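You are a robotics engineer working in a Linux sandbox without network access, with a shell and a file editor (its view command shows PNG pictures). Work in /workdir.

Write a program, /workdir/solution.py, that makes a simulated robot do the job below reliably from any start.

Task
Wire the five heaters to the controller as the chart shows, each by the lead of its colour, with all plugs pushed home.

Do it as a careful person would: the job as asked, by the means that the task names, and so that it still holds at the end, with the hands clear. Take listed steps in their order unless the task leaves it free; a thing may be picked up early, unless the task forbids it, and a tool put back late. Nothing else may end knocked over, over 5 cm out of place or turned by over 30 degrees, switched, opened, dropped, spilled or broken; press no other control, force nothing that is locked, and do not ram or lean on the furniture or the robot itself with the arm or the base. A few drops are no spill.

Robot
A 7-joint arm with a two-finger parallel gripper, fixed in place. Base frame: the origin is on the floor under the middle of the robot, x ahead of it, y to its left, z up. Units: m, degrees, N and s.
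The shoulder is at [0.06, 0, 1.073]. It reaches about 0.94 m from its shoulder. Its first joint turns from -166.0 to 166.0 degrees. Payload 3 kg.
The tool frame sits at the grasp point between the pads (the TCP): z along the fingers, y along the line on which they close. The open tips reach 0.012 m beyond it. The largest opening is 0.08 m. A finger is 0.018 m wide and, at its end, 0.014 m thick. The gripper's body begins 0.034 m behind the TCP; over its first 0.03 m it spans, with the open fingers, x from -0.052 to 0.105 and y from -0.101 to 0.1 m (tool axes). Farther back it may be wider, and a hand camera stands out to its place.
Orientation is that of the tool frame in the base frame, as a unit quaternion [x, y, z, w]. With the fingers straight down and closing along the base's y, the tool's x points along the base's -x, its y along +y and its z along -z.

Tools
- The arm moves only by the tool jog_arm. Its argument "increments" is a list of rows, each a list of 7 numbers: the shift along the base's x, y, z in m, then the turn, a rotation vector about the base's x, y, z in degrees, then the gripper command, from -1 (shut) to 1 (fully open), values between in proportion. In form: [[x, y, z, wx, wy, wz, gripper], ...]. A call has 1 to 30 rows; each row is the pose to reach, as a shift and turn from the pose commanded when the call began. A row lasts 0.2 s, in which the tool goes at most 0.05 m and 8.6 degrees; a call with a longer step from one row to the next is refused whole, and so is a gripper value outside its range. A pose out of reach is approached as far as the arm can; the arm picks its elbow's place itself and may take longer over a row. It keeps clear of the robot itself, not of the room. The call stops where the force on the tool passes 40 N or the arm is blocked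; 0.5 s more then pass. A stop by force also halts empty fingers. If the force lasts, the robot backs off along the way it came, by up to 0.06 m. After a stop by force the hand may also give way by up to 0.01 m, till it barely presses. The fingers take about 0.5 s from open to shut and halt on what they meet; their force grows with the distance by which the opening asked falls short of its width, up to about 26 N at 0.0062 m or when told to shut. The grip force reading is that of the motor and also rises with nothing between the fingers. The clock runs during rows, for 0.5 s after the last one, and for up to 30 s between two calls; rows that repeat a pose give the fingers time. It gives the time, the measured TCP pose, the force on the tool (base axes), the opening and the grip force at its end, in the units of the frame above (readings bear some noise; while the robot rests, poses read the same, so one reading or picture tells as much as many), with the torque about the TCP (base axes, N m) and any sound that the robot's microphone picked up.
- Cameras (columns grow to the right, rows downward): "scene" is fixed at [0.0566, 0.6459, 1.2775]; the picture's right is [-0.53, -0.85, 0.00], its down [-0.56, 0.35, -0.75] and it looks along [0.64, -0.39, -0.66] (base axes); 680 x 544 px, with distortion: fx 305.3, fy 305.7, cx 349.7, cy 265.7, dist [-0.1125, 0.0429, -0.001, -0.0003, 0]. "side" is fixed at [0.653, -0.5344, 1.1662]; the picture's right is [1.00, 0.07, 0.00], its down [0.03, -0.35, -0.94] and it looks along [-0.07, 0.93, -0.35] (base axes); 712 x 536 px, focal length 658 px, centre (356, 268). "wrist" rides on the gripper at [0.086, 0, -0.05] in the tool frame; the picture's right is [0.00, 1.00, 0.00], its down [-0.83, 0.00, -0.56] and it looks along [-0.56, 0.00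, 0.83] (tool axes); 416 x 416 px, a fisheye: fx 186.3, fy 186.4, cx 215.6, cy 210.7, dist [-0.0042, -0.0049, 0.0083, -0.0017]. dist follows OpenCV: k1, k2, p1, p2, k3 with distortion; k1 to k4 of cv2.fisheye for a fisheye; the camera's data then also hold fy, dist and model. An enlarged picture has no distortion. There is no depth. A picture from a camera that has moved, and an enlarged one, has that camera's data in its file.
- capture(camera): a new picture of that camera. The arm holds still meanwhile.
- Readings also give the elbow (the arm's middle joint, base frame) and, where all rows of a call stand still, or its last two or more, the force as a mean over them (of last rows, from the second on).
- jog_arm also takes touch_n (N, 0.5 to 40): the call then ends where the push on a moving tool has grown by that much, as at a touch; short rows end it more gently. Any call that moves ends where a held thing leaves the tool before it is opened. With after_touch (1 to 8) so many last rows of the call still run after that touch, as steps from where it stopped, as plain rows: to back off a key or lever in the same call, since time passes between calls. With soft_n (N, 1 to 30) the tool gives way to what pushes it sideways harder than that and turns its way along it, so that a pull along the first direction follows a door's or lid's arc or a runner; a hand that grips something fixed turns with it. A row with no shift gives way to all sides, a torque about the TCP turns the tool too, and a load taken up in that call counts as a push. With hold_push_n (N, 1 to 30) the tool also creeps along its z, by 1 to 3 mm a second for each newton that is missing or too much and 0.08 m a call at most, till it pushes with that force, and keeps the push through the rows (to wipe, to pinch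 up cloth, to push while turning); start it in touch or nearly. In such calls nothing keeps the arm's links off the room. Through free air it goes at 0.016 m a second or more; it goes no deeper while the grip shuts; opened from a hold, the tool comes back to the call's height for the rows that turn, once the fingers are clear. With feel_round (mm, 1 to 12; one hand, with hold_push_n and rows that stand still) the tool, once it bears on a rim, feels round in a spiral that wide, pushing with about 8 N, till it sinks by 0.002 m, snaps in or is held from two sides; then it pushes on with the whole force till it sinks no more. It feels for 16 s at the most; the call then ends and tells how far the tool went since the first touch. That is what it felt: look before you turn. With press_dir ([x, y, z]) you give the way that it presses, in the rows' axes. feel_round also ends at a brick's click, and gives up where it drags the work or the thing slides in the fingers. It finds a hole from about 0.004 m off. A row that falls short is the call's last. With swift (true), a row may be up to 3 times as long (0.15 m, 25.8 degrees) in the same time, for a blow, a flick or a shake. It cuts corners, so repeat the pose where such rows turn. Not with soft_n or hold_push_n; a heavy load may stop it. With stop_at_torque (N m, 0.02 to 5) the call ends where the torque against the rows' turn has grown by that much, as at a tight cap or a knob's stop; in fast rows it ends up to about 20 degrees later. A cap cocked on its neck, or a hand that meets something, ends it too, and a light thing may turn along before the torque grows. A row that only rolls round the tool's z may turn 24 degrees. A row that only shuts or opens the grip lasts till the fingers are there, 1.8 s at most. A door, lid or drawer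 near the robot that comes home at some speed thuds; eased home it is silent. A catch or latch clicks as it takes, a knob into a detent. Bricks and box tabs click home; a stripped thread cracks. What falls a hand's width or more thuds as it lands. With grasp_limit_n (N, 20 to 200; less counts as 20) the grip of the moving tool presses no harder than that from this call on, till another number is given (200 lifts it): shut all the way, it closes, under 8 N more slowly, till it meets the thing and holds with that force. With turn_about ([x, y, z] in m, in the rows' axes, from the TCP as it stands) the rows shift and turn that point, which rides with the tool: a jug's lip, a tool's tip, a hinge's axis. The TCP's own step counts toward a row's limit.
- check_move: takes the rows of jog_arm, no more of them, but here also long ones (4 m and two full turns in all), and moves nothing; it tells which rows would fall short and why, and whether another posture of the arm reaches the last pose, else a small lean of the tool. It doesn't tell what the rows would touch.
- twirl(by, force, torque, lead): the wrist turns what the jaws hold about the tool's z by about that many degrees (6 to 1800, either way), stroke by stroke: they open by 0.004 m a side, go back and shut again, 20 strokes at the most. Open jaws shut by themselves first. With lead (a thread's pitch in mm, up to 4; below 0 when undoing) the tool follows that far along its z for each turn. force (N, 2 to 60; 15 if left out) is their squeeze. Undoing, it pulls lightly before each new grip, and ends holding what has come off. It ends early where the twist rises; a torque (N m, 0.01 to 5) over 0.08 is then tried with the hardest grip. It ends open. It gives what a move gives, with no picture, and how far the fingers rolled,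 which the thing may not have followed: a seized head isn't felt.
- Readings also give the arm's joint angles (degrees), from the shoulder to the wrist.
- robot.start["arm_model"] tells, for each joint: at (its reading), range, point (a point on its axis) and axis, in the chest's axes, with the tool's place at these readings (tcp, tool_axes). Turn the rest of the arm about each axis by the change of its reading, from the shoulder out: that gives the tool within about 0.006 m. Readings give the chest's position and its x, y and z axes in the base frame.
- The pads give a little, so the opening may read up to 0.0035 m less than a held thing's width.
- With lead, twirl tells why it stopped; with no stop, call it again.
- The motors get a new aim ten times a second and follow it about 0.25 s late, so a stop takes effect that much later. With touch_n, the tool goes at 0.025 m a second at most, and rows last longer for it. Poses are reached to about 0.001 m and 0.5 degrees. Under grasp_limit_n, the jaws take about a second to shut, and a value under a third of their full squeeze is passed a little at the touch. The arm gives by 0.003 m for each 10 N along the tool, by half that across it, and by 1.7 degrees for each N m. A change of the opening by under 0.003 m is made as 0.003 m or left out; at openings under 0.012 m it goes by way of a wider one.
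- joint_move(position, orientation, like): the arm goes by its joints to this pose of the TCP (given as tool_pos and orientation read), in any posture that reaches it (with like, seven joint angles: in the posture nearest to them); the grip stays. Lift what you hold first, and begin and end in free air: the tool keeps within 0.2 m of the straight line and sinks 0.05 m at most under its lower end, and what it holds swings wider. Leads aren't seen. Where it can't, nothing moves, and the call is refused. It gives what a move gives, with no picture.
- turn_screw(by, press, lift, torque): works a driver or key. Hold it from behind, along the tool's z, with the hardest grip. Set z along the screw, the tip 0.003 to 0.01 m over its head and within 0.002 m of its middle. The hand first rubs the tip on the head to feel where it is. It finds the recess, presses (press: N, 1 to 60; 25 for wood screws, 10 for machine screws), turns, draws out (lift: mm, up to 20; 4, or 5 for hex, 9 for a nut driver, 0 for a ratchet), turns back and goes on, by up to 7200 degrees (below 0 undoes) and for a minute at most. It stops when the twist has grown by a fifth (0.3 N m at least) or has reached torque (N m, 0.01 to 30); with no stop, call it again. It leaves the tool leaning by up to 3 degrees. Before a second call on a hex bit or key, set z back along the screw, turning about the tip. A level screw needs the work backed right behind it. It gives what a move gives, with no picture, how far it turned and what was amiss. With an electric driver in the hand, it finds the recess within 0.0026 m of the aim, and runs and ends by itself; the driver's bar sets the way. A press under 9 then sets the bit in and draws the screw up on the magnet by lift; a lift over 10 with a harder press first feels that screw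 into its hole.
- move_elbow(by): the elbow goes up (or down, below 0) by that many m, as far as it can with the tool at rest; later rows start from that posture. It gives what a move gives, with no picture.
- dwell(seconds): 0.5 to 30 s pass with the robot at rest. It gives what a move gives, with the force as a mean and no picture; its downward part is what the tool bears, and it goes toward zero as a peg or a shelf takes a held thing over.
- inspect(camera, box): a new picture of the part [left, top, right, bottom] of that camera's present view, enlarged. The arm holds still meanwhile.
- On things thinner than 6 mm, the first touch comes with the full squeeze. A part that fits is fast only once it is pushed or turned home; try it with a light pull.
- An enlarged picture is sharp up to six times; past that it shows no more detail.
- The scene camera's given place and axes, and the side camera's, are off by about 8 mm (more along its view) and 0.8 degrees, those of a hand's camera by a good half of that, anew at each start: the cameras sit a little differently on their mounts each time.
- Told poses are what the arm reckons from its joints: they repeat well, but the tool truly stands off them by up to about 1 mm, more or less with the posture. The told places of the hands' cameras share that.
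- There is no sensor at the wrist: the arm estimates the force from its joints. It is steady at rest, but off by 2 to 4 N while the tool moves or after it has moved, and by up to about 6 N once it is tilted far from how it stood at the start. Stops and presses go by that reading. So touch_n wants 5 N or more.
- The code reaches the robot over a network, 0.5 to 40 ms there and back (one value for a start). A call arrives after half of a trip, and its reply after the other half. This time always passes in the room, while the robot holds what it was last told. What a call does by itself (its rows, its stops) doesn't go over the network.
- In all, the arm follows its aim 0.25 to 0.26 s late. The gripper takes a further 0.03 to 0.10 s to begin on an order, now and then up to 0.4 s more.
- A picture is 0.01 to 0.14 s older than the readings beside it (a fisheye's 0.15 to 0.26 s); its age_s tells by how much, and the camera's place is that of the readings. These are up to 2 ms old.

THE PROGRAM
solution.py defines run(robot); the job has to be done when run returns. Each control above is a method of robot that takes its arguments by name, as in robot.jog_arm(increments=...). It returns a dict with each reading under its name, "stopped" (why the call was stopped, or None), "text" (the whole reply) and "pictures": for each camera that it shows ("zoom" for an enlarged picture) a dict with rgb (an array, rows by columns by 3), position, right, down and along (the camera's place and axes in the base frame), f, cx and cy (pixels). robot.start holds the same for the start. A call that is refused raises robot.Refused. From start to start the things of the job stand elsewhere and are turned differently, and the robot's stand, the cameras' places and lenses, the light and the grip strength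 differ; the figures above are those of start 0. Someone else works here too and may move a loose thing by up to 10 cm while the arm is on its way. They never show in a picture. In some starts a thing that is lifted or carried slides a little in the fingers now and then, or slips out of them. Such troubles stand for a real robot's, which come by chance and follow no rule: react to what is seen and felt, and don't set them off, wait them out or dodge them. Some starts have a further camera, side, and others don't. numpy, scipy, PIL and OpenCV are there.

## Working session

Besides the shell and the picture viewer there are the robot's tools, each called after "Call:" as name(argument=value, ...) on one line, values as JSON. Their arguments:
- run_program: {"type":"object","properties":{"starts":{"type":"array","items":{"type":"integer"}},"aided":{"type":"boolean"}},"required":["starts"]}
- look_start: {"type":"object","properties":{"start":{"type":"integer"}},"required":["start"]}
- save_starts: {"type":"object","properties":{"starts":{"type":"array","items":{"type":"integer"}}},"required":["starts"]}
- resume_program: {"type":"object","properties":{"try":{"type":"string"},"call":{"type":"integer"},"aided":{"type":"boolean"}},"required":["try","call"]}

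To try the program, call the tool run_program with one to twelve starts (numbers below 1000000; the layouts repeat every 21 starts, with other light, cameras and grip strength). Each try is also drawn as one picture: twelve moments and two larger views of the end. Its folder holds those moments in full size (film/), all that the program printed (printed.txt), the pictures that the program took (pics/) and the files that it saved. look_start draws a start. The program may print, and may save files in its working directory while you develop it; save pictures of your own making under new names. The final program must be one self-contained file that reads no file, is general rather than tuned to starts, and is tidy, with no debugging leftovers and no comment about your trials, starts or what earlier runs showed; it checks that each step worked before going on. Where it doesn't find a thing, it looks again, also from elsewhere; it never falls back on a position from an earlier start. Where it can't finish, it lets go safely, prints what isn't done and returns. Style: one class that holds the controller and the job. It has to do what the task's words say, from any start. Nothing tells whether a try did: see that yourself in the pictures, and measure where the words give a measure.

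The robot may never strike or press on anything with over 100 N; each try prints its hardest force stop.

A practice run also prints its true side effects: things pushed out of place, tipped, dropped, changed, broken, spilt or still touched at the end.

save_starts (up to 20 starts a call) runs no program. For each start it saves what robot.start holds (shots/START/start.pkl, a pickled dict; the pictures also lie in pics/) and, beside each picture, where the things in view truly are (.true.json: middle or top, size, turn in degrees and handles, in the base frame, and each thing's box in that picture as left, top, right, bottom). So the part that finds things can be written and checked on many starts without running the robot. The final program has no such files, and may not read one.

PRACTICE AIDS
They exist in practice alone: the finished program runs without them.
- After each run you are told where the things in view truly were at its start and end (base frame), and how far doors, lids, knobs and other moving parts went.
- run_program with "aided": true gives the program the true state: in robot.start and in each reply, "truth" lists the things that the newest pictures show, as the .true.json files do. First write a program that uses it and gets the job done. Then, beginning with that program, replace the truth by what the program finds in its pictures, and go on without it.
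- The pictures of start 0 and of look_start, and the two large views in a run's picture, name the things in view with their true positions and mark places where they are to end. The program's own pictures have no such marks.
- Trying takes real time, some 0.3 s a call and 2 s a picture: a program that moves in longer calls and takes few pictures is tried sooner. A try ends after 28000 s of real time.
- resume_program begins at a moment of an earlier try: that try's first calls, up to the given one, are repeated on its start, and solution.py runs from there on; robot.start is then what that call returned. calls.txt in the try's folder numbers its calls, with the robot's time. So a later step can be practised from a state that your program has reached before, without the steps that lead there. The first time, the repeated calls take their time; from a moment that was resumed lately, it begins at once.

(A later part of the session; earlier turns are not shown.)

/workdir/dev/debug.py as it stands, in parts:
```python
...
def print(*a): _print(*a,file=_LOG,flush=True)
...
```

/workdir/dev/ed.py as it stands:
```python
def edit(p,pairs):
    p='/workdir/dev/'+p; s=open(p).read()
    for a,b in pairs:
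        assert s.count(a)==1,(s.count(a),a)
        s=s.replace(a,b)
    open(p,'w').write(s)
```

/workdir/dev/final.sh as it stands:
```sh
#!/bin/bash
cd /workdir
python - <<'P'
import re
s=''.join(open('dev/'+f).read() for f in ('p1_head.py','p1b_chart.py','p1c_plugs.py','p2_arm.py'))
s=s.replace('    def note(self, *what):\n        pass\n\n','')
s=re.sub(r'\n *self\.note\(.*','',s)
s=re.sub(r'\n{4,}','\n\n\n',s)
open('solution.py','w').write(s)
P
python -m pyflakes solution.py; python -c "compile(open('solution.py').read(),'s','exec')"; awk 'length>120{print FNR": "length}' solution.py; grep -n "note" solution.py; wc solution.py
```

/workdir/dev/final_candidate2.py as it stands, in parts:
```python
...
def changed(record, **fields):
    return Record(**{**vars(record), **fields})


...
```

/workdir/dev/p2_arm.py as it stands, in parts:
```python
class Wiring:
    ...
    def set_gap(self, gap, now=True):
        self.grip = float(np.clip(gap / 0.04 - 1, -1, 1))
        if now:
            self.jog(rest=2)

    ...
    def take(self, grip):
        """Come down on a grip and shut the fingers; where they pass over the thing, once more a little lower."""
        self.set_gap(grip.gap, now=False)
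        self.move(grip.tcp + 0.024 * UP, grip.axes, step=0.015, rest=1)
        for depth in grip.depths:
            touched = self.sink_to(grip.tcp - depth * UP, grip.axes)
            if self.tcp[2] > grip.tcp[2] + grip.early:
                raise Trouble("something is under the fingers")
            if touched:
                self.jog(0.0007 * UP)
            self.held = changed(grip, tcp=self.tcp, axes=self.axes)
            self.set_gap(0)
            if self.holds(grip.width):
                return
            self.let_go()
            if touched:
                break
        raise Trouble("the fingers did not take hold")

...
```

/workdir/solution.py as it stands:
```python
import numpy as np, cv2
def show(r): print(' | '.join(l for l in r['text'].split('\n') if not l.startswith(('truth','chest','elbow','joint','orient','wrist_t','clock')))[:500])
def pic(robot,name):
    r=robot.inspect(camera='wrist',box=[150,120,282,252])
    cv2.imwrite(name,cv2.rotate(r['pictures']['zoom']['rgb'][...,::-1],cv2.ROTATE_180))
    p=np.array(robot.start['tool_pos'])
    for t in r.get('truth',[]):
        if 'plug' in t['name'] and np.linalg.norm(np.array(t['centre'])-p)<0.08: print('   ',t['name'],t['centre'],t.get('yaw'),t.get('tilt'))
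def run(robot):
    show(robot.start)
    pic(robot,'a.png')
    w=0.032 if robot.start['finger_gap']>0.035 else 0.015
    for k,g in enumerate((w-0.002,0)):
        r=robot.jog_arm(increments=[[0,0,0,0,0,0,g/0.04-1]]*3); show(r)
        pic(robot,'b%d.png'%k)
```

```bash
cd /workdir; python - <<'P'
import sys; sys.path.insert(0,'dev')
from ed import edit
edit('p2_arm.py',[("""            self.held = changed(grip, tcp=self.tcp, axes=self.axes)
            self.set_gap(0)
""","""            self.held = changed(grip, tcp=self.tcp, axes=self.axes)
            if grip.kind != "cable":    # a light squeeze first, so that the plug settles between the pads
                self.set_gap(grip.width - 0.002)
            self.set_gap(0)
""")])
P
dev/final.sh 2>&1 | grep -v pyflakes; diff solution.py dev/final_candidate2.py; cp solution.py dev/final_candidate3.py; md5sum solution.py
```

```text
 1482  9168 78403 solution.py
1136,1137d1135
<             if grip.kind != "cable":    # a light squeeze first, so that the plug settles between the pads
<                 self.set_gap(grip.width - 0.002)
c2e73e0e6013acff286f986e7f5e09a1  solution.py
```

Call:
run_program(starts=[137,138,139,140,141,142,143,144,145,146,147,148], aided=false)

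```text
start 137: the program ran to its end; ended at 1019 s after 503 calls; force stops 0; side effects: none; picture: runs/060_start137/film.png
truly, at the start (base frame, m): red lead middle [0.492, 0.206, 0.733]; red plug middle [0.285, 0.415, 0.737], turned -135.0 degrees; red plug middle [0.701, -0.001, 0.737], turned 44.0 degrees; yellow lead middle [0.592, 0.333, 0.733]; yellow plug middle [0.375, 0.531, 0.737], turned -134.0 degrees; yellow plug middle [0.796, 0.123, 0.737], turned 43.0 degrees; blue lead middle [0.548, 0.126, 0.733]; blue plug middle [0.334, 0.328, 0.737], turned -134.0 degrees; blue plug middle [0.764, -0.074, 0.737], turned 47.0 degrees; green lead middle [0.638, 0.233, 0.733]; green plug middle [0.438, 0.449, 0.737], turned 43.0 degrees; green plug middle [0.834, 0.015, 0.737], turned -138.0 degrees; black lead middle [0.541, 0.281, 0.733]; black plug middle [0.366, 0.517, 0.737], turned -142.0 degrees; black plug middle [0.716, 0.045, 0.737], turned 37.0 degrees
truly, at the end (base frame, m): red lead middle [0.507, 0.276, 0.747]; red plug middle [0.443, 0.506, 0.766], turned -44.0 degrees; red plug middle [0.706, 0.242, 0.76], turned 137.0 degrees; yellow lead middle [0.523, 0.259, 0.742]; yellow plug middle [0.478, 0.471, 0.766], turned -45.0 degrees; yellow plug middle [0.747, 0.201, 0.76], turned -45.0 degrees; blue lead middle [0.537, 0.232, 0.745]; blue plug middle [0.513, 0.436, 0.766], turned -45.0 degrees; blue plug middle [0.665, 0.283, 0.76], turned 138.0 degrees; green lead middle [0.609, 0.184, 0.742]; green plug middle [0.549, 0.4, 0.766], turned -43.0 degrees; green plug middle [0.829, 0.119, 0.76], turned -46.0 degrees; black lead middle [0.569, 0.21, 0.743]; black plug middle [0.584, 0.365, 0.766], turned 134.0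 degrees; black plug middle [0.788, 0.16, 0.76], turned -45.0 degrees
Trying again: the lead was caught or lost on the way.
All five heaters are wired as the chart shows, with every plug home.

start 138: the program ran to its end; ended at 862 s after 438 calls; force stops 0; side effects: none; picture: runs/060_start138/film.png
truly, at the start (base frame, m): red lead middle [0.476, 0.289, 0.733]; red plug middle [0.268, 0.497, 0.737], turned -135.0 degrees; red plug middle [0.686, 0.084, 0.737], turned 46.0 degrees; yellow lead middle [0.499, 0.371, 0.733]; yellow plug middle [0.288, 0.574, 0.738], turned -145.0 degrees; yellow plug middle [0.707, 0.164, 0.738], turned -139.0 degrees; blue lead middle [0.478, 0.214, 0.733]; blue plug middle [0.265, 0.417, 0.737], turned 48.0 degrees; blue plug middle [0.691, 0.011, 0.737], turned 49.0 degrees; green lead middle [0.626, 0.355, 0.733]; green plug middle [0.413, 0.558, 0.737], turned 46.0 degrees; green plug middle [0.836, 0.15, 0.737], turned -134.0 degrees; black lead middle [0.629, 0.264, 0.733]; black plug middle [0.393, 0.425, 0.737], turned -129.0 degrees; black plug middle [0.845, 0.077, 0.737], turned 54.0 degrees
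truly, at the end (base frame, m): red lead middle [0.499, 0.351, 0.745]; red plug middle [0.443, 0.577, 0.766], turned 132.0 degrees; red plug middle [0.706, 0.313, 0.76], turned 136.0 degrees; yellow lead middle [0.52, 0.332, 0.74]; yellow plug middle [0.478, 0.542, 0.766], turned -42.0 degrees; yellow plug middle [0.747, 0.272, 0.76], turned -52.0 degrees; blue lead middle [0.48, 0.324, 0.744]; blue plug middle [0.513, 0.506, 0.766], turned -44.0 degrees; blue plug middle [0.665, 0.354, 0.76], turned -46.0 degrees; green lead middle [0.6, 0.257, 0.743]; green plug middle [0.549, 0.471, 0.766], turned -27.0 degrees; green plug middle [0.83, 0.19, 0.76], turned -45.0 degrees; black lead middle [0.585, 0.231, 0.743]; black plug middle [0.584, 0.436, 0.766], turned 134.0 degrees; black plug middle [0.788, 0.231, 0.76], turned -44.0 degrees
All five heaters are wired as the chart shows, with every plug home.

start 139: the program ran to its end; ended at 986 s after 521 calls; force stops 0; side effects: none; picture: runs/060_start139/film.png
truly, at the start (base frame, m): red lead middle [0.445, 0.382, 0.733]; red plug middle [0.238, 0.592, 0.737], turned -136.0 degrees; red plug middle [0.653, 0.175, 0.737], turned 45.0 degrees; yellow lead middle [0.612, 0.407, 0.733]; yellow plug middle [0.382, 0.584, 0.737], turned -137.0 degrees; yellow plug middle [0.846, 0.235, 0.737], turned 42.0 degrees; blue lead middle [0.493, 0.275, 0.733]; blue plug middle [0.282, 0.481, 0.737], turned 47.0 degrees; blue plug middle [0.703, 0.07, 0.737], turned 48.0 degrees; green lead middle [0.605, 0.398, 0.733]; green plug middle [0.408, 0.611, 0.737], turned 50.0 degrees; green plug middle [0.816, 0.201, 0.737], turned -123.0 degrees; black lead middle [0.705, 0.357, 0.733]; black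 plug middle [0.493, 0.557, 0.737], turned -134.0 degrees; black plug middle [0.897, 0.138, 0.737], turned 42.0 degrees
truly, at the end (base frame, m): red lead middle [0.487, 0.426, 0.743]; red plug middle [0.443, 0.648, 0.766], turned 134.0 degrees; red plug middle [0.706, 0.384, 0.76], turned 137.0 degrees; yellow lead middle [0.565, 0.4, 0.744]; yellow plug middle [0.478, 0.612, 0.766], turned -46.0 degrees; yellow plug middle [0.747, 0.343, 0.76], turned -48.0 degrees; blue lead middle [0.483, 0.392, 0.744]; blue plug middle [0.513, 0.577, 0.766], turned -43.0 degrees; blue plug middle [0.665, 0.425, 0.76], turned -53.0 degrees; green lead middle [0.601, 0.329, 0.745]; green plug middle [0.549, 0.542, 0.766], turned -45.0 degrees; green plug middle [0.829, 0.261, 0.76], turned -44.0 degrees; black lead middle [0.624, 0.321, 0.741]; black plug middle [0.584, 0.506, 0.766], turned 135.0 degrees; black plug middle [0.788, 0.302, 0.76], turned -35.0 degrees
All five heaters are wired as the chart shows, with every plug home.

start 140: the program ran to its end; ended at 1119 s after 1105 calls; force stops 0; side effects: none; picture: runs/060_start140/film.png
truly, at the start (base frame, m): red lead middle [0.509, 0.176, 0.733]; red plug middle [0.304, 0.386, 0.737], turned -136.0 degrees; red plug middle [0.717, -0.032, 0.737], turned 45.0 degrees; yellow lead middle [0.623, 0.281, 0.733]; yellow plug middle [0.402, 0.474, 0.737], turned -135.0 degrees; yellow plug middle [0.846, 0.089, 0.737], turned -140.0 degrees; blue lead middle [0.565, 0.07, 0.733]; blue plug middle [0.348, 0.268, 0.737], turned 49.0 degrees; blue plug middle [0.782, -0.129, 0.737], turned 50.0 degrees; green lead middle [0.721, 0.157, 0.733]; green plug middle [0.52, 0.372, 0.742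], turned 58.0 degrees; green plug middle [0.926, -0.053, 0.737], turned -137.0 degrees; black lead middle [0.677, 0.112, 0.733]; black plug middle [0.462, 0.313, 0.737], turned -133.0 degrees; black plug middle [0.894, -0.087, 0.737], turned 48.0 degrees
truly, at the end (base frame, m): red lead middle [0.555, 0.216, 0.746]; red plug middle [0.513, 0.435, 0.766], turned 133.0 degrees; red plug middle [0.777, 0.172, 0.76], turned -49.0 degrees; yellow lead middle [0.596, 0.183, 0.741]; yellow plug middle [0.549, 0.4, 0.766], turned 133.0 degrees; yellow plug middle [0.818, 0.131, 0.76], turned 137.0 degrees; blue lead middle [0.572, 0.174, 0.742]; blue plug middle [0.584, 0.365, 0.766], turned 131.0 degrees; blue plug middle [0.736, 0.213, 0.76], turned -52.0 degrees; green lead middle [0.677, 0.105, 0.75]; green plug middle [0.619, 0.329, 0.766], turned -45.0 degrees; green plug middle [0.9, 0.049, 0.76], turned -45.0 degrees; black lead middle [0.693, 0.15, 0.741]; black plug middle [0.655, 0.294, 0.766], turned 133.0 degrees; black plug middle [0.859, 0.09, 0.76], turned -43.0 degrees
Trying again: the fingers did not take hold.
All five heaters are wired as the chart shows, with every plug home.

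start 141: the program ran to its end; ended at 984 s after 489 calls; force stops 0; side effects: none; picture: runs/060_start141/film.png
truly, at the start (base frame, m): red lead middle [0.443, 0.457, 0.733]; red plug middle [0.272, 0.696, 0.737], turned -144.0 degrees; red plug middle [0.616, 0.22, 0.737], turned 36.0 degrees; yellow lead middle [0.552, 0.481, 0.733]; yellow plug middle [0.346, 0.69, 0.737], turned -135.0 degrees; yellow plug middle [0.721, 0.248, 0.738], turned 4.0 degrees; blue lead middle [0.509, 0.257, 0.733]; blue plug middle [0.303, 0.467, 0.737], turned 46.0 degrees; blue plug middle [0.714, 0.047, 0.737], turned 47.0 degrees; green lead middle [0.665, 0.385, 0.733]; green plug middle [0.476, 0.607, 0.737], turned 41.0 degrees; green plug middle [0.855, 0.164, 0.737], turned -140.0 degrees; black lead middle [0.607, 0.336, 0.733]; black plug middle [0.456, 0.581, 0.741], turned 36.0 degrees; black plug middle [0.811, 0.124, 0.737], turned -134.0 degrees
truly, at the end (base frame, m): red lead middle [0.483, 0.43, 0.742]; red plug middle [0.443, 0.648, 0.766], turned -44.0 degrees; red plug middle [0.706, 0.384, 0.76], turned 136.0 degrees; yellow lead middle [0.521, 0.409, 0.741]; yellow plug middle [0.478, 0.612, 0.766], turned 133.0 degrees; yellow plug middle [0.747, 0.343, 0.76], turned -45.0 degrees; blue lead middle [0.487, 0.388, 0.743]; blue plug middle [0.513, 0.577, 0.766], turned -41.0 degrees; blue plug middle [0.665, 0.425, 0.76], turned -48.0 degrees; green lead middle [0.6, 0.326, 0.742]; green plug middle [0.549, 0.542, 0.766], turned -41.0 degrees; green plug middle [0.829, 0.261, 0.76], turned -47.0 degrees; black lead middle [0.597, 0.313, 0.743]; black plug middle [0.584, 0.506, 0.766], turned 134.0 degrees; black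 plug middle [0.788, 0.302, 0.76], turned -46.0 degrees
All five heaters are wired as the chart shows, with every plug home.

start 142: the program ran to its end; ended at 1012 s after 509 calls; force stops 0; side effects: none; picture: runs/060_start142/film.png
truly, at the start (base frame, m): red lead middle [0.442, 0.422, 0.733]; red plug middle [0.244, 0.636, 0.737], turned 37.0 degrees; red plug middle [0.647, 0.214, 0.737], turned 43.0 degrees; yellow lead middle [0.541, 0.469, 0.735]; yellow plug middle [0.382, 0.715, 0.737], turned 35.0 degrees; yellow plug middle [0.652, 0.203, 0.753], turned 90.0 degrees; blue lead middle [0.433, 0.416, 0.733]; blue plug middle [0.277, 0.665, 0.737], turned 36.0 degrees; blue plug middle [0.593, 0.169, 0.737], turned 35.0 degrees; green lead middle [0.549, 0.506, 0.733]; green plug middle [0.337, 0.708, 0.737], turned 38.0 degrees; green plug middle [0.756, 0.301, 0.737], turned -132.0 degrees; black lead middle [0.57, 0.379, 0.733]; black plug middle [0.391, 0.608, 0.737], turned -152.0 degrees; black plug middle [0.79, 0.186, 0.737], turned 54.0 degrees
truly, at the end (base frame, m): red lead middle [0.485, 0.425, 0.746]; red plug middle [0.443, 0.648, 0.766], turned -44.0 degrees; red plug middle [0.706, 0.384, 0.76], turned 140.0 degrees; yellow lead middle [0.525, 0.395, 0.745]; yellow plug middle [0.478, 0.612, 0.766], turned 135.0 degrees; yellow plug middle [0.747, 0.343, 0.76], turned 134.0 degrees; blue lead middle [0.489, 0.42, 0.744]; blue plug middle [0.513, 0.577, 0.766], turned -44.0 degrees; blue plug middle [0.665, 0.425, 0.76], turned -47.0 degrees; green lead middle [0.598, 0.33, 0.743]; green plug middle [0.549, 0.542, 0.766], turned -44.0 degrees; green plug middle [0.829, 0.261, 0.76], turned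 -46.0 degrees; black lead middle [0.578, 0.342, 0.744]; black plug middle [0.584, 0.506, 0.766], turned -45.0 degrees; black plug middle [0.788, 0.302, 0.76], turned -45.0 degrees
All five heaters are wired as the chart shows, with every plug home.

start 143: the program ran to its end; ended at 866 s after 437 calls; force stops 0; side effects: none; picture: runs/060_start143/film.png
truly, at the start (base frame, m): red lead middle [0.492, 0.277, 0.733]; red plug middle [0.285, 0.486, 0.737], turned -135.0 degrees; red plug middle [0.701, 0.07, 0.737], turned 45.0 degrees; yellow lead middle [0.454, 0.393, 0.733]; yellow plug middle [0.238, 0.592, 0.737], turned -134.0 degrees; yellow plug middle [0.672, 0.196, 0.737], turned -140.0 degrees; blue lead middle [0.482, 0.205, 0.733]; blue plug middle [0.277, 0.416, 0.737], turned 45.0 degrees; blue plug middle [0.687, -0.006, 0.737], turned 47.0 degrees; green lead middle [0.646, 0.307, 0.733]; green plug middle [0.454, 0.531, 0.737], turned 41.0 degrees; green plug middle [0.831, 0.079, 0.737], turned -141.0 degrees; black lead middle [0.606, 0.3, 0.734]; black plug middle [0.361, 0.462, 0.737], turned 48.0 degrees; black plug middle [0.85, 0.137, 0.737], turned -128.0 degrees
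truly, at the end (base frame, m): red lead middle [0.491, 0.351, 0.743]; red plug middle [0.442, 0.577, 0.766], turned -46.0 degrees; red plug middle [0.706, 0.313, 0.76], turned 137.0 degrees; yellow lead middle [0.518, 0.331, 0.742]; yellow plug middle [0.478, 0.542, 0.766], turned -43.0 degrees; yellow plug middle [0.747, 0.272, 0.76], turned -46.0 degrees; blue lead middle [0.475, 0.33, 0.743]; blue plug middle [0.513, 0.506, 0.766], turned -43.0 degrees; blue plug middle [0.665, 0.354, 0.76], turned -48.0 degrees; green lead middle [0.602, 0.261, 0.743]; green plug middle [0.549, 0.471, 0.766], turned 135.0 degrees; green plug middle [0.829, 0.19, 0.76], turned -60.0 degrees; black lead middle [0.583, 0.236, 0.742]; black plug middle [0.584, 0.436, 0.766], turned -44.0 degrees; black plug middle [0.788, 0.231, 0.76], turned -45.0 degrees
All five heaters are wired as the chart shows, with every plug home.

start 144: the program ran to its end; ended at 1069 s after 537 calls; force stops 0; side effects: none; picture: runs/060_start144/film.png
truly, at the start (base frame, m): red lead middle [0.502, 0.184, 0.733]; red plug middle [0.269, 0.354, 0.737], turned 48.0 degrees; red plug middle [0.706, -0.017, 0.737], turned -137.0 degrees; yellow lead middle [0.576, 0.251, 0.733]; yellow plug middle [0.34, 0.42, 0.737], turned -132.0 degrees; yellow plug middle [0.826, 0.106, 0.737], turned -121.0 degrees; blue lead middle [0.58, 0.089, 0.733]; blue plug middle [0.375, 0.291, 0.737], turned -124.0 degrees; blue plug middle [0.789, -0.114, 0.737], turned 47.0 degrees; green lead middle [0.702, 0.155, 0.733]; green plug middle [0.536, 0.394, 0.737], turned 39.0 degrees; green plug middle [0.893, -0.064, 0.737], turned -137.0 degrees; black lead middle [0.607, 0.211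, 0.733]; black plug middle [0.433, 0.445, 0.737], turned -131.0 degrees; black plug middle [0.783, -0.024, 0.737], turned 37.0 degrees
truly, at the end (base frame, m): red lead middle [0.56, 0.216, 0.747]; red plug middle [0.513, 0.436, 0.766], turned -44.0 degrees; red plug middle [0.777, 0.172, 0.76], turned -45.0 degrees; yellow lead middle [0.596, 0.202, 0.742]; yellow plug middle [0.549, 0.4, 0.766], turned -46.0 degrees; yellow plug middle [0.818, 0.131, 0.76], turned -45.0 degrees; blue lead middle [0.612, 0.175, 0.744]; blue plug middle [0.584, 0.365, 0.766], turned 136.0 degrees; blue plug middle [0.736, 0.213, 0.76], turned 136.0 degrees; green lead middle [0.677, 0.119, 0.742]; green plug middle [0.619, 0.329, 0.766], turned -43.0 degrees; green plug middle [0.9, 0.049, 0.76], turned -44.0 degrees; black lead middle [0.645, 0.113, 0.742]; black plug middle [0.655, 0.294, 0.766], turned 134.0 degrees; black plug middle [0.859, 0.09, 0.76], turned -45.0 degrees
All five heaters are wired as the chart shows, with every plug home.

start 145: the program ran to its end; ended at 1138 s after 558 calls; force stops 1, the hardest at 40 N; side effects: none; picture: runs/060_start145/film.png
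truly, at the start (base frame, m): red lead middle [0.468, 0.388, 0.733]; red plug middle [0.239, 0.572, 0.737], turned -129.0 degrees; red plug middle [0.697, 0.203, 0.737], turned 49.0 degrees; yellow lead middle [0.542, 0.269, 0.733]; yellow plug middle [0.334, 0.476, 0.737], turned -137.0 degrees; yellow plug middle [0.75, 0.061, 0.737], turned -151.0 degrees; blue lead middle [0.552, 0.157, 0.733]; blue plug middle [0.351, 0.371, 0.737], turned 44.0 degrees; blue plug middle [0.754, -0.058, 0.737], turned 46.0 degrees; green lead middle [0.568, 0.34, 0.733]; green plug middle [0.341, 0.528, 0.737], turned 49.0 degrees; green plug middle [0.791, 0.15, 0.737], turned -134.0 degrees; black lead middle [0.64, 0.287, 0.733]; black plug middle [0.442, 0.504, 0.737], turned -138.0 degrees; black plug middle [0.841, 0.073, 0.737], turned 44.0 degrees; scrap tray middle [0.035, 0.611, 0.745], turned -45.0 degrees
truly, at the end (base frame, m): red lead middle [0.453, 0.346, 0.742]; red plug middle [0.407, 0.542, 0.766], turned -44.0 degrees; red plug middle [0.671, 0.278, 0.76], turned -46.0 degrees; yellow lead middle [0.517, 0.313, 0.742]; yellow plug middle [0.443, 0.506, 0.766], turned -45.0 degrees; yellow plug middle [0.712, 0.237, 0.76], turned 134.0 degrees; blue lead middle [0.558, 0.278, 0.754]; blue plug middle [0.478, 0.471, 0.766], turned -44.0 degrees; blue plug middle [0.63, 0.319, 0.76], turned 136.0 degrees; green lead middle [0.565, 0.219, 0.742]; green plug middle [0.513, 0.436, 0.766], turned -45.0 degrees; green plug middle [0.794, 0.155, 0.76], turned -48.0 degrees; black lead middle [0.544, 0.241, 0.745]; black plug middle [0.549, 0.4, 0.766], turned 135.0 degrees; black plug middle [0.753, 0.196, 0.76], turned 135.0 degrees
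Trying again: the arm was stopped in row 1: the force on the tool passed its limit at 40 N (the readings are from after the stop); the commanded pose is now the measured one.
All five heaters are wired as the chart shows, with every plug home.

start 146: the program ran to its end; ended at 974 s after 483 calls; force stops 0; side effects: none; picture: runs/060_start146/film.png
truly, at the start (base frame, m): red lead middle [0.438, 0.254, 0.733]; red plug middle [0.229, 0.461, 0.737], turned -135.0 degrees; red plug middle [0.648, 0.049, 0.737], turned 46.0 degrees; yellow lead middle [0.509, 0.313, 0.733]; yellow plug middle [0.299, 0.518, 0.737], turned -135.0 degrees; yellow plug middle [0.746, 0.149, 0.737], turned 71.0 degrees; blue lead middle [0.381, 0.246, 0.733]; blue plug middle [0.176, 0.456, 0.737], turned 46.0 degrees; blue plug middle [0.587, 0.035, 0.737], turned 47.0 degrees; green lead middle [0.548, 0.374, 0.733]; green plug middle [0.326, 0.567, 0.737], turned 49.0 degrees; green plug middle [0.768, 0.179, 0.737], turned -132.0 degrees; black lead middle [0.575, 0.204, 0.733]; black plug middle [0.343, 0.384, 0.737], turned -128.0 degrees; black plug middle [0.81, 0.027, 0.737], turned 54.0 degrees; scrap tray middle [0.035, 0.611, 0.745], turned -45.0 degrees
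truly, at the end (base frame, m): red lead middle [0.461, 0.316, 0.743]; red plug middle [0.407, 0.542, 0.766], turned -44.0 degrees; red plug middle [0.671, 0.278, 0.76], turned 135.0 degrees; yellow lead middle [0.5, 0.285, 0.743]; yellow plug middle [0.443, 0.506, 0.766], turned -45.0 degrees; yellow plug middle [0.712, 0.237, 0.76], turned -45.0 degrees; blue lead middle [0.449, 0.285, 0.743]; blue plug middle [0.478, 0.471, 0.766], turned -41.0 degrees; blue plug middle [0.63, 0.319, 0.76], turned 136.0 degrees; green lead middle [0.565, 0.216, 0.748]; green plug middle [0.513, 0.436, 0.766], turned -44.0 degrees; green plug middle [0.794, 0.155, 0.76], turned -44.0 degrees; black lead middle [0.568, 0.203, 0.743]; black plug middle [0.549, 0.4, 0.766], turned 120.0 degrees; black plug middle [0.753, 0.196, 0.76], turned -44.0 degrees
All five heaters are wired as the chart shows, with every plug home.

start 147: the program ran to its end; ended at 860 s after 435 calls; force stops 0; side effects: none; picture: runs/060_start147/film.png
truly, at the start (base frame, m): red lead middle [0.465, 0.365, 0.733]; red plug middle [0.253, 0.568, 0.737], turned -134.0 degrees; red plug middle [0.68, 0.164, 0.737], turned 47.0 degrees; yellow lead middle [0.551, 0.434, 0.733]; yellow plug middle [0.318, 0.611, 0.737], turned -128.0 degrees; yellow plug middle [0.795, 0.272, 0.737], turned 52.0 degrees; blue lead middle [0.554, 0.222, 0.733]; blue plug middle [0.34, 0.424, 0.737], turned 48.0 degrees; blue plug middle [0.768, 0.021, 0.737], turned 49.0 degrees; green lead middle [0.656, 0.336, 0.733]; green plug middle [0.455, 0.547, 0.737], turned 51.0 degrees; green plug middle [0.862, 0.131, 0.737], turned -136.0 degrees; black lead middle [0.585, 0.289, 0.733];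 black plug middle [0.371, 0.491, 0.737], turned -134.0 degrees; black plug middle [0.801, 0.09, 0.737], turned 47.0 degrees
truly, at the end (base frame, m): red lead middle [0.521, 0.391, 0.743]; red plug middle [0.478, 0.612, 0.766], turned -44.0 degrees; red plug middle [0.742, 0.349, 0.76], turned 146.0 degrees; yellow lead middle [0.563, 0.389, 0.74]; yellow plug middle [0.513, 0.577, 0.766], turned -36.0 degrees; yellow plug middle [0.783, 0.307, 0.76], turned 137.0 degrees; blue lead middle [0.52, 0.355, 0.743]; blue plug middle [0.549, 0.542, 0.766], turned -44.0 degrees; blue plug middle [0.701, 0.39, 0.76], turned -48.0 degrees; green lead middle [0.657, 0.28, 0.744]; green plug middle [0.584, 0.506, 0.766], turned -44.0 degrees; green plug middle [0.865, 0.226, 0.76], turned -45.0 degrees; black lead middle [0.61, 0.287, 0.741]; black plug middle [0.619, 0.471, 0.766], turned 133.0 degrees; black plug middle [0.824, 0.267, 0.76], turned -45.0 degrees
All five heaters are wired as the chart shows, with every plug home.

start 148: the program ran to its end; ended at 921 s after 451 calls; force stops 0; side effects: none; picture: runs/060_start148/film.png
truly, at the start (base frame, m): red lead middle [0.4, 0.295, 0.733]; red plug middle [0.188, 0.499, 0.737], turned -134.0 degrees; red plug middle [0.615, 0.094, 0.737], turned 45.0 degrees; yellow lead middle [0.529, 0.284, 0.733]; yellow plug middle [0.323, 0.494, 0.737], turned -137.0 degrees; yellow plug middle [0.735, 0.075, 0.737], turned 99.0 degrees; blue lead middle [0.45, 0.191, 0.733]; blue plug middle [0.256, 0.412, 0.737], turned 43.0 degrees; blue plug middle [0.644, -0.03, 0.737], turned 44.0 degrees; green lead middle [0.599, 0.302, 0.733]; green plug middle [0.382, 0.5, 0.737], turned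 48.0 degrees; green plug middle [0.813, 0.101, 0.737], turned -133.0 degrees; black lead middle [0.475, 0.23, 0.733]; black plug middle [0.279, 0.447, 0.737], turned -138.0 degrees; black plug middle [0.675, 0.016, 0.737], turned 48.0 degrees
truly, at the end (base frame, m): red lead middle [0.451, 0.32, 0.742]; red plug middle [0.407, 0.542, 0.766], turned -41.0 degrees; red plug middle [0.671, 0.278, 0.76], turned 136.0 degrees; yellow lead middle [0.488, 0.3, 0.739]; yellow plug middle [0.442, 0.506, 0.766], turned -45.0 degrees; yellow plug middle [0.712, 0.237, 0.76], turned -47.0 degrees; blue lead middle [0.45, 0.284, 0.743]; blue plug middle [0.478, 0.471, 0.766], turned -44.0 degrees; blue plug middle [0.63, 0.319, 0.76], turned -49.0 degrees; green lead middle [0.603, 0.229, 0.741]; green plug middle [0.513, 0.436, 0.766], turned 133.0 degrees; green plug middle [0.794, 0.155, 0.76], turned -44.0 degrees; black lead middle [0.537, 0.222, 0.742]; black plug middle [0.549, 0.4, 0.766], turned 133.0 degrees; black plug middle [0.753, 0.196, 0.76], turned -47.0 degrees
All five heaters are wired as the chart shows, with every plug home.
```

```bash
cd /workdir; md5sum solution.py; for s in 145 137; do echo == $s; python - <<P
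L=[l.split() for l in open('runs/060_start$s/calls.txt')]
t=0;out=''
ab={'jog_arm':'j','inspect':'I','check_move':'c','dwell':'d','joint_move':'JM','capture':'C'}
for l in L[44:]:
    dt=float(l[1])-t;t=float(l[1])
    a=ab.get(l[3],l[3])
    out+=(f"{dt:.1f} " if a=='j' else f"{a}{l[0]} " if a=='I' else a+' ')
print(out)
P
done; ls runs/060_start145/film
```

```text
c2e73e0e6013acff286f986e7f5e09a1  solution.py
== 145
59.9 I46 JM 3.7 1.1 2.5 1.3 c 2.7 1.7 I55 c 2.6 1.8 1.3 1.1 1.3 2.7 5.4 3.5 1.2 2.7 8.5 1.3 I69 2.7 I71 2.7 I73 JM c 3.3 2.2 I78 c 3.0 1.5 1.5 1.4 1.3 2.7 4.3 3.3 1.3 2.7 8.6 1.9 I92 2.8 I94 2.7 I96 JM c 3.9 JM 2.3 I102 c 3.3 1.6 1.5 1.3 1.4 2.6 8.8 3.3 1.1 2.7 8.3 2.1 I116 2.8 I118 2.7 I120 JM c 4.6 JM 3.5 I126 c 1.3 1.5 1.5 1.4 1.1 3.0 14.4 d I136 5.4 I138 1.5 0.9 2.4 3.0 3.6 1.3 1.3 10.3 2.5 I148 2.7 I150 2.8 I152 JM c 2.1 I156 c 3.3 1.5 1.3 1.4 1.1 2.7 3.9 3.4 1.1 2.7 8.5 1.3 I170 2.8 I172 2.7 I174 JM c 1.3 3.3 I179 c 1.4 1.5 1.6 0.8 1.5 1.3 2.8 3.3 d I190 4.5 I192 1.5 0.9 2.2 3.2 3.9 1.3 1.3 9.9 2.1 I202 2.7 I204 2.7 I206 JM c 4.1 JM 1.9 I212 c 2.4 1.5 1.5 1.4 1.3 2.7 3.4 3.6 1.4 2.6 8.4 1.3 I226 2.8 I228 2.7 I230 JM c 4.1 3.7 I235 c 1.4 1.5 1.5 1.2 1.1 3.0 6.9 d I245 4.8 I247 1.5 0.9 2.4 3.2 3.1 1.7 1.2 1.3 2.4 1.7 0.7 1.4 2.6 2.8 2.2 3.0 d I265 4.5 I267 1.6 0.9 2.3 3.3 3.7 1.1 1.3 10.1 1.7 I277 2.8 I279 2.7 I281 JM c 4.1 JM 3.7 I287 c 1.4 1.5 1.5 1.3 1.6 3.0 4.9 d I297 4.7 I299 1.6 0.9 2.4 3.0 3.5 1.2 1.3 10.3 1.9 I309 2.7 I311 2.8 I313 JM c 4.1 JM 3.7 I319 c 1.3 1.6 1.5 1.1 1.3 3.0 3.9 d I329 4.9 I331 1.5 0.9 2.5 2.9 3.7 1.6 1.3 10.3 1.9 I341 2.7 I343 2.7 I345 JM c 1.4 JM 2.2 2.8 1.9 1.0 0.7 1.4 3.0 7.2 3.7 0.8 3.1 8.3 JM 1.8 I364 2.7 I366 2.8 I368 JM c 3.7 JM 2.8 I374 c 1.3 1.7 1.3 1.4 1.3 3.0 7.2 d I384 4.5 I386 1.5 0.9 2.2 3.9 3.4 1.3 1.4 10.0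 2.3 I396 2.8 I398 2.7 I400 JM c 3.2 JM 3.7 I406 c 3.2 1.5 1.5 1.9 1.1 2.9 3.2 3.6 1.3 2.9 8.1 3.7 I420 2.7 I422 2.7 I424 c 3.5 JM 3.4 I429 c 1.3 1.7 1.5 1.3 1.4 3.0 5.0 d I439 4.9 I441 1.5 0.9 2.4 3.2 3.4 1.3 1.3 9.9 2.1 I451 2.7 I453 2.7 I455 JM c 3.4 JM 4.0 I461 c 1.3 1.7 1.6 1.3 1.1 3.0 3.5 d I471 4.9 I473 1.5 0.9 2.2 3.2 3.6 1.3 1.3 10.1 1.9 I483 2.8 I485 2.9 I487 JM c 4.5 JM 4.3 I493 c 1.4 1.5 1.5 1.3 1.2 2.9 3.1 d I503 4.6 I505 1.6 0.9 2.3 3.6 3.5 1.3 1.4 9.9 1.7 I515 2.7 I517 2.8 I519 JM c 4.5 JM 3.3 I525 c 1.3 1.5 1.3 1.4 1.3 3.0 6.6 d I535 4.6 I537 1.5 1.0 2.3 3.2 3.5 1.3 1.3 10.8 3.8 I547 I548 I549 I550 I551 3.1 I553 I554 I555 I556 I557 7.7 
== 137
63.8 2.9 1.3 c 2.3 3.0 2.9 JM 1.9 I54 c 3.1 1.7 1.4 1.3 1.3 2.7 1.2 0.7 1.4 10.5 JM 1.5 I68 2.7 I70 2.8 I72 JM c 3.7 JM 2.4 I78 c 2.6 1.5 1.5 1.4 1.3 2.7 7.7 3.7 1.4 2.7 8.3 1.7 I92 2.8 I94 2.8 I96 JM c 4.5 JM 3.5 I102 c 1.3 1.5 1.6 1.3 1.3 3.1 13.3 d I112 4.7 I114 1.5 1.0 2.1 3.1 3.9 1.3 1.3 10.3 2.5 I124 2.7 I126 2.7 I128 JM c 2.3 I132 c 2.8 1.7 1.3 1.4 1.1 2.7 4.6 3.7 1.3 2.7 8.6 1.7 I146 2.7 I148 2.8 I150 JM c 3.6 JM 2.1 I156 c 3.6 1.6 1.5 1.3 1.3 2.8 4.8 3.7 1.1 2.7 8.3 1.8 I170 2.7 I172 2.7 I174 JM c 3.6 I178 c 1.3 1.6 1.5 1.3 1.4 3.0 7.4 d I188 5.1 I190 1.6 0.9 1.7 3.6 3.8 1.4 1.3 10.3 2.1 I200 2.8 I202 2.8 I204 JM c 2.1 I208 c 3.1 1.8 1.3 1.3 1.3 2.8 7.1 3.7 1.4 2.7 8.3 1.3 I222 2.7 I224 2.8 I226 JM c 4.3 JM 3.4 I232 c 1.3 1.7 1.4 1.3 1.3 3.1 12.6 d I242 4.5 I244 1.5 1.0 2.3 3.2 3.3 1.3 1.4 9.9 2.3 I254 2.7 I256 2.8 I258 c 3.6 JM 3.3 I263 c 1.3 1.6 1.3 1.5 1.4 2.9 5.0 d I273 4.7 I275 1.6 0.9 2.1 3.7 3.7 1.3 1.4 9.9 2.2 I285 2.7 I287 2.7 I289 JM c 2.1 I293 c 2.4 1.7 1.3 1.4 1.3 2.7 2.9 3.7 1.3 2.7 8.6 1.4 I307 2.7 I309 2.7 I311 JM c 3.5 JM 4.1 I317 c 1.3 1.8 1.3 1.3 1.4 3.0 4.6 d I327 5.0 I329 1.6 0.9 2.5 3.0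 3.8 1.3 1.3 10.3 1.8 I339 2.7 I341 2.7 I343 JM c 1.1 3.8 I348 c 1.3 1.8 1.3 1.3 1.1 3.1 4.2 d I358 5.1 I360 1.7 0.9 2.4 3.2 3.5 1.3 1.4 9.9 2.0 I370 2.7 I372 2.7 I374 JM c 4.1 JM 3.7 I380 c 1.3 1.6 1.4 1.4 1.3 3.0 5.9 d I390 5.0 I392 1.6 0.9 2.4 3.2 3.8 1.3 1.3 9.9 1.8 I402 2.7 I404 2.7 I406 JM c 3.8 I410 c 1.3 1.8 1.5 1.3 1.2 3.0 3.2 d I420 4.9 I422 1.6 1.0 2.4 3.0 3.7 1.4 1.3 10.3 1.7 I432 2.7 I434 2.8 I436 JM c 3.5 I440 c 1.3 1.5 1.6 1.5 1.3 3.1 3.3 d I450 4.5 I452 1.7 0.9 2.2 3.2 3.5 1.3 1.3 10.7 1.9 I462 2.8 I464 2.8 I466 JM c 4.1 I470 c 1.3 1.8 1.3 1.5 1.4 3.0 4.3 d I480 5.2 I482 1.6 0.9 2.3 2.8 4.1 1.3 1.3 10.3 2.3 I492 I493 I494 I495 I496 3.1 I498 I499 I500 I501 I502 7.7 
00_0s.png
01_39s.png
02_77s.png
03_118s.png
04_181s.png
05_265s.png
06_369s.png
07_514s.png
08_711s.png
09_832s.png
10_976s.png
11_1138s.png
```

View /workdir/runs/060_start145/film.png

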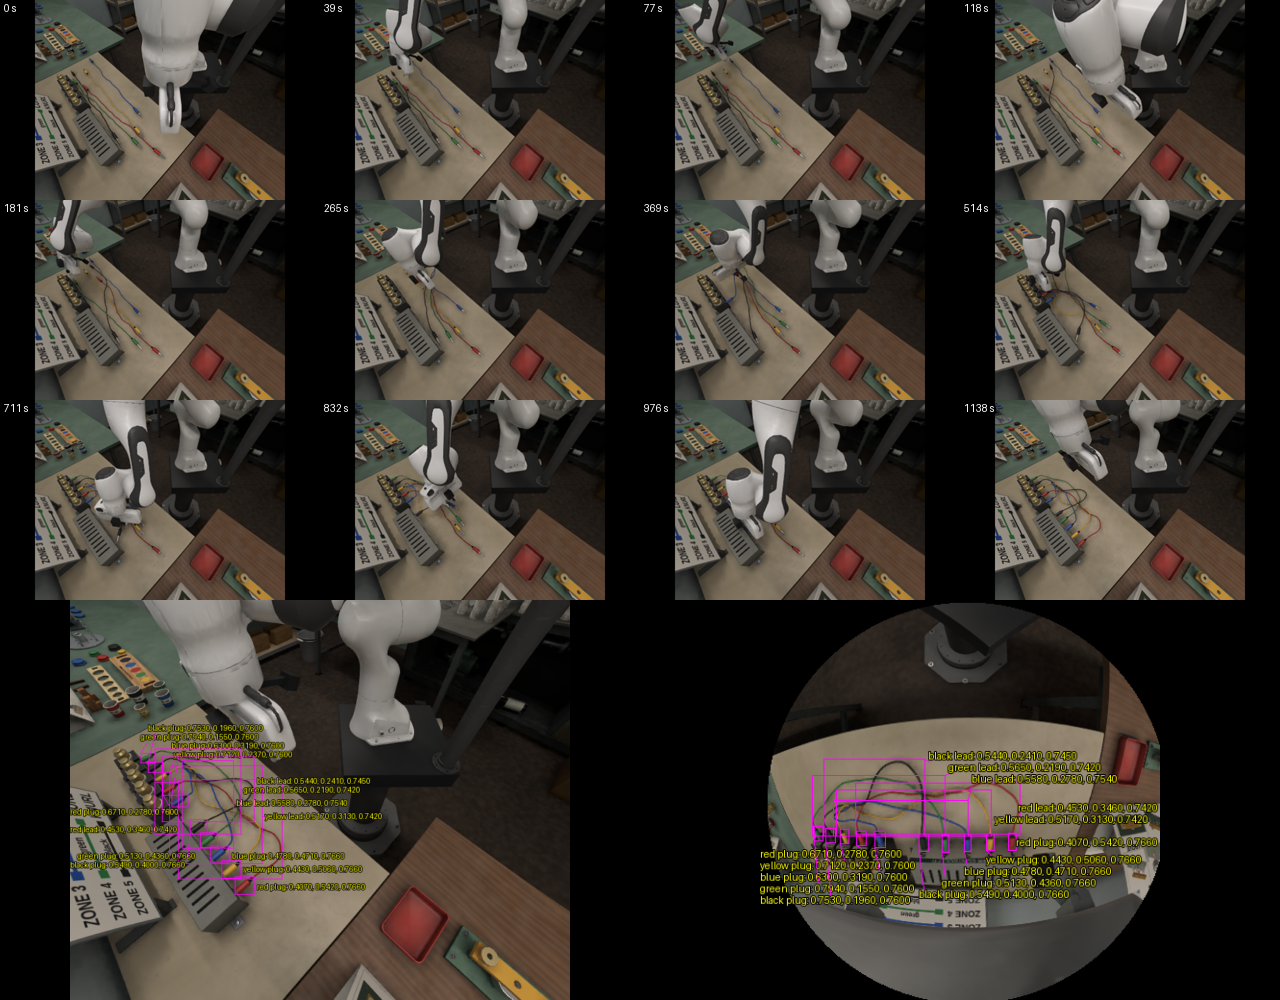

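```bash
cd /workdir; cmp solution.py dev/final_candidate3.py && cat > solution.py <<'P'
def run(robot):
    print(' | '.join(l for l in robot.start['text'].split('\n') if not l.startswith(('truth','chest','elbow','joint','orient','wrist_t')))[:700])
P
```

```text
(no output)
```

Call:
resume_program(try="060_start137", call=62)

```text
start 137: the program ran to its end; ended at 95 s after 0 calls; force stops 0; side effects: none; picture: runs/061_start137/film.png
truly, at the start (base frame, m): red lead middle [0.492, 0.206, 0.733]; red plug middle [0.285, 0.415, 0.737], turned -135.0 degrees; red plug middle [0.701, -0.001, 0.737], turned 44.0 degrees; yellow lead middle [0.592, 0.333, 0.733]; yellow plug middle [0.375, 0.531, 0.737], turned -134.0 degrees; yellow plug middle [0.796, 0.123, 0.737], turned 43.0 degrees; blue lead middle [0.548, 0.126, 0.733]; blue plug middle [0.334, 0.328, 0.737], turned -134.0 degrees; blue plug middle [0.764, -0.074, 0.737], turned 47.0 degrees; green lead middle [0.638, 0.233, 0.733]; green plug middle [0.438, 0.449, 0.737], turned 43.0 degrees; green plug middle [0.834, 0.015, 0.737], turned -138.0 degrees; black lead middle [0.541, 0.281, 0.733]; black plug middle [0.366, 0.517, 0.737], turned -142.0 degrees; black plug middle [0.716, 0.045, 0.737], turned 37.0 degrees
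truly, at the end (base frame, m): red lead middle [0.492, 0.206, 0.733]; red plug middle [0.285, 0.415, 0.737], turned -135.0 degrees; red plug middle [0.701, -0.001, 0.737], turned 44.0 degrees; yellow lead middle [0.59, 0.33, 0.733]; yellow plug middle [0.376, 0.529, 0.737], turned -130.0 degrees; yellow plug middle [0.789, 0.113, 0.738], turned 58.0 degrees; blue lead middle [0.548, 0.126, 0.733]; blue plug middle [0.334, 0.328, 0.737], turned -134.0 degrees; blue plug middle [0.764, -0.074, 0.737], turned 47.0 degrees; green lead middle [0.638, 0.233, 0.733]; green plug middle [0.438, 0.449, 0.737], turned 43.0 degrees; green plug middle [0.834, 0.015, 0.737], turned -138.0 degrees; black lead middle [0.541, 0.281, 0.733]; black plug middle [0.366, 0.517, 0.737], turned -142.0 degrees; black plug middle [0.716, 0.045, 0.737], turned 37.0 degrees; yellow sample cup middle [0.96, -0.144, 0.751], turned -45.0 degrees
clock: 94.9 | tool_pos: [0.774, 0.1243, 0.8098] | contact_force: [0.6, 0.2, 1.9] | finger_gap: 0.0 | gripper_force: 16.6 | stopped in row 2: the held thing left the tool; the commanded pose is now the measured one
```

Call:
resume_program(try="060_start145", call=359)

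```text
start 145: the program ran to its end; ended at 728 s after 0 calls; force stops 1, the hardest at 40 N; side effects: none; picture: runs/062_start145/film.png
truly, at the start (base frame, m): red lead middle [0.468, 0.388, 0.733]; red plug middle [0.239, 0.572, 0.737], turned -129.0 degrees; red plug middle [0.697, 0.203, 0.737], turned 49.0 degrees; yellow lead middle [0.542, 0.269, 0.733]; yellow plug middle [0.334, 0.476, 0.737], turned -137.0 degrees; yellow plug middle [0.75, 0.061, 0.737], turned -151.0 degrees; blue lead middle [0.552, 0.157, 0.733]; blue plug middle [0.351, 0.371, 0.737], turned 44.0 degrees; blue plug middle [0.754, -0.058, 0.737], turned 46.0 degrees; green lead middle [0.568, 0.34, 0.733]; green plug middle [0.341, 0.528, 0.737], turned 49.0 degrees; green plug middle [0.791, 0.15, 0.737], turned -134.0 degrees; black lead middle [0.64, 0.287, 0.733]; black plug middle [0.442, 0.504, 0.737], turned -138.0 degrees; black plug middle [0.841, 0.073, 0.737], turned 44.0 degrees; scrap tray middle [0.035, 0.611, 0.745], turned -45.0 degrees
truly, at the end (base frame, m): red lead middle [0.449, 0.362, 0.736]; red plug middle [0.243, 0.563, 0.738], turned 54.0 degrees; red plug middle [0.671, 0.278, 0.76], turned -47.0 degrees; yellow lead middle [0.544, 0.304, 0.736]; yellow plug middle [0.333, 0.463, 0.738], turned 45.0 degrees; yellow plug middle [0.712, 0.237, 0.76], turned 135.0 degrees; blue lead middle [0.574, 0.227, 0.746]; blue plug middle [0.376, 0.336, 0.738], turned 52.0 degrees; blue plug middle [0.63, 0.319, 0.76], turned 136.0 degrees; green lead middle [0.55, 0.227, 0.738]; green plug middle [0.333, 0.42, 0.738], turned 43.0 degrees; green plug middle [0.794, 0.155, 0.76], turned -48.0 degrees; black lead middle [0.496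, 0.213, 0.738]; black plug middle [0.301, 0.371, 0.738], turned -178.0 degrees; black plug middle [0.753, 0.196, 0.76], turned 136.0 degrees; scrap tray middle [0.035, 0.611, 0.745], turned -45.0 degrees
clock: 727.8 | tool_pos: [0.3004, 0.3159, 0.7447] | contact_force: [-1.6, 2.9, -0.1] | mean force: [-2.49, -0.46, 5.4] | finger_gap: 0.0116 | gripper_force: 0.1 | stops so far: 1, the hardest at 40 N | stopped in row 1: the force on the tool passed its limit at 40 N (the readings are from after the stop); the commanded pose is now the measured one
```

```bash
cd /workdir; cp dev/final_candidate3.py solution.py; md5sum solution.py runs/060_start148/solution.py
```

```text
c2e73e0e6013acff286f986e7f5e09a1  solution.py
c2e73e0e6013acff286f986e7f5e09a1  runs/060_start148/solution.py
```

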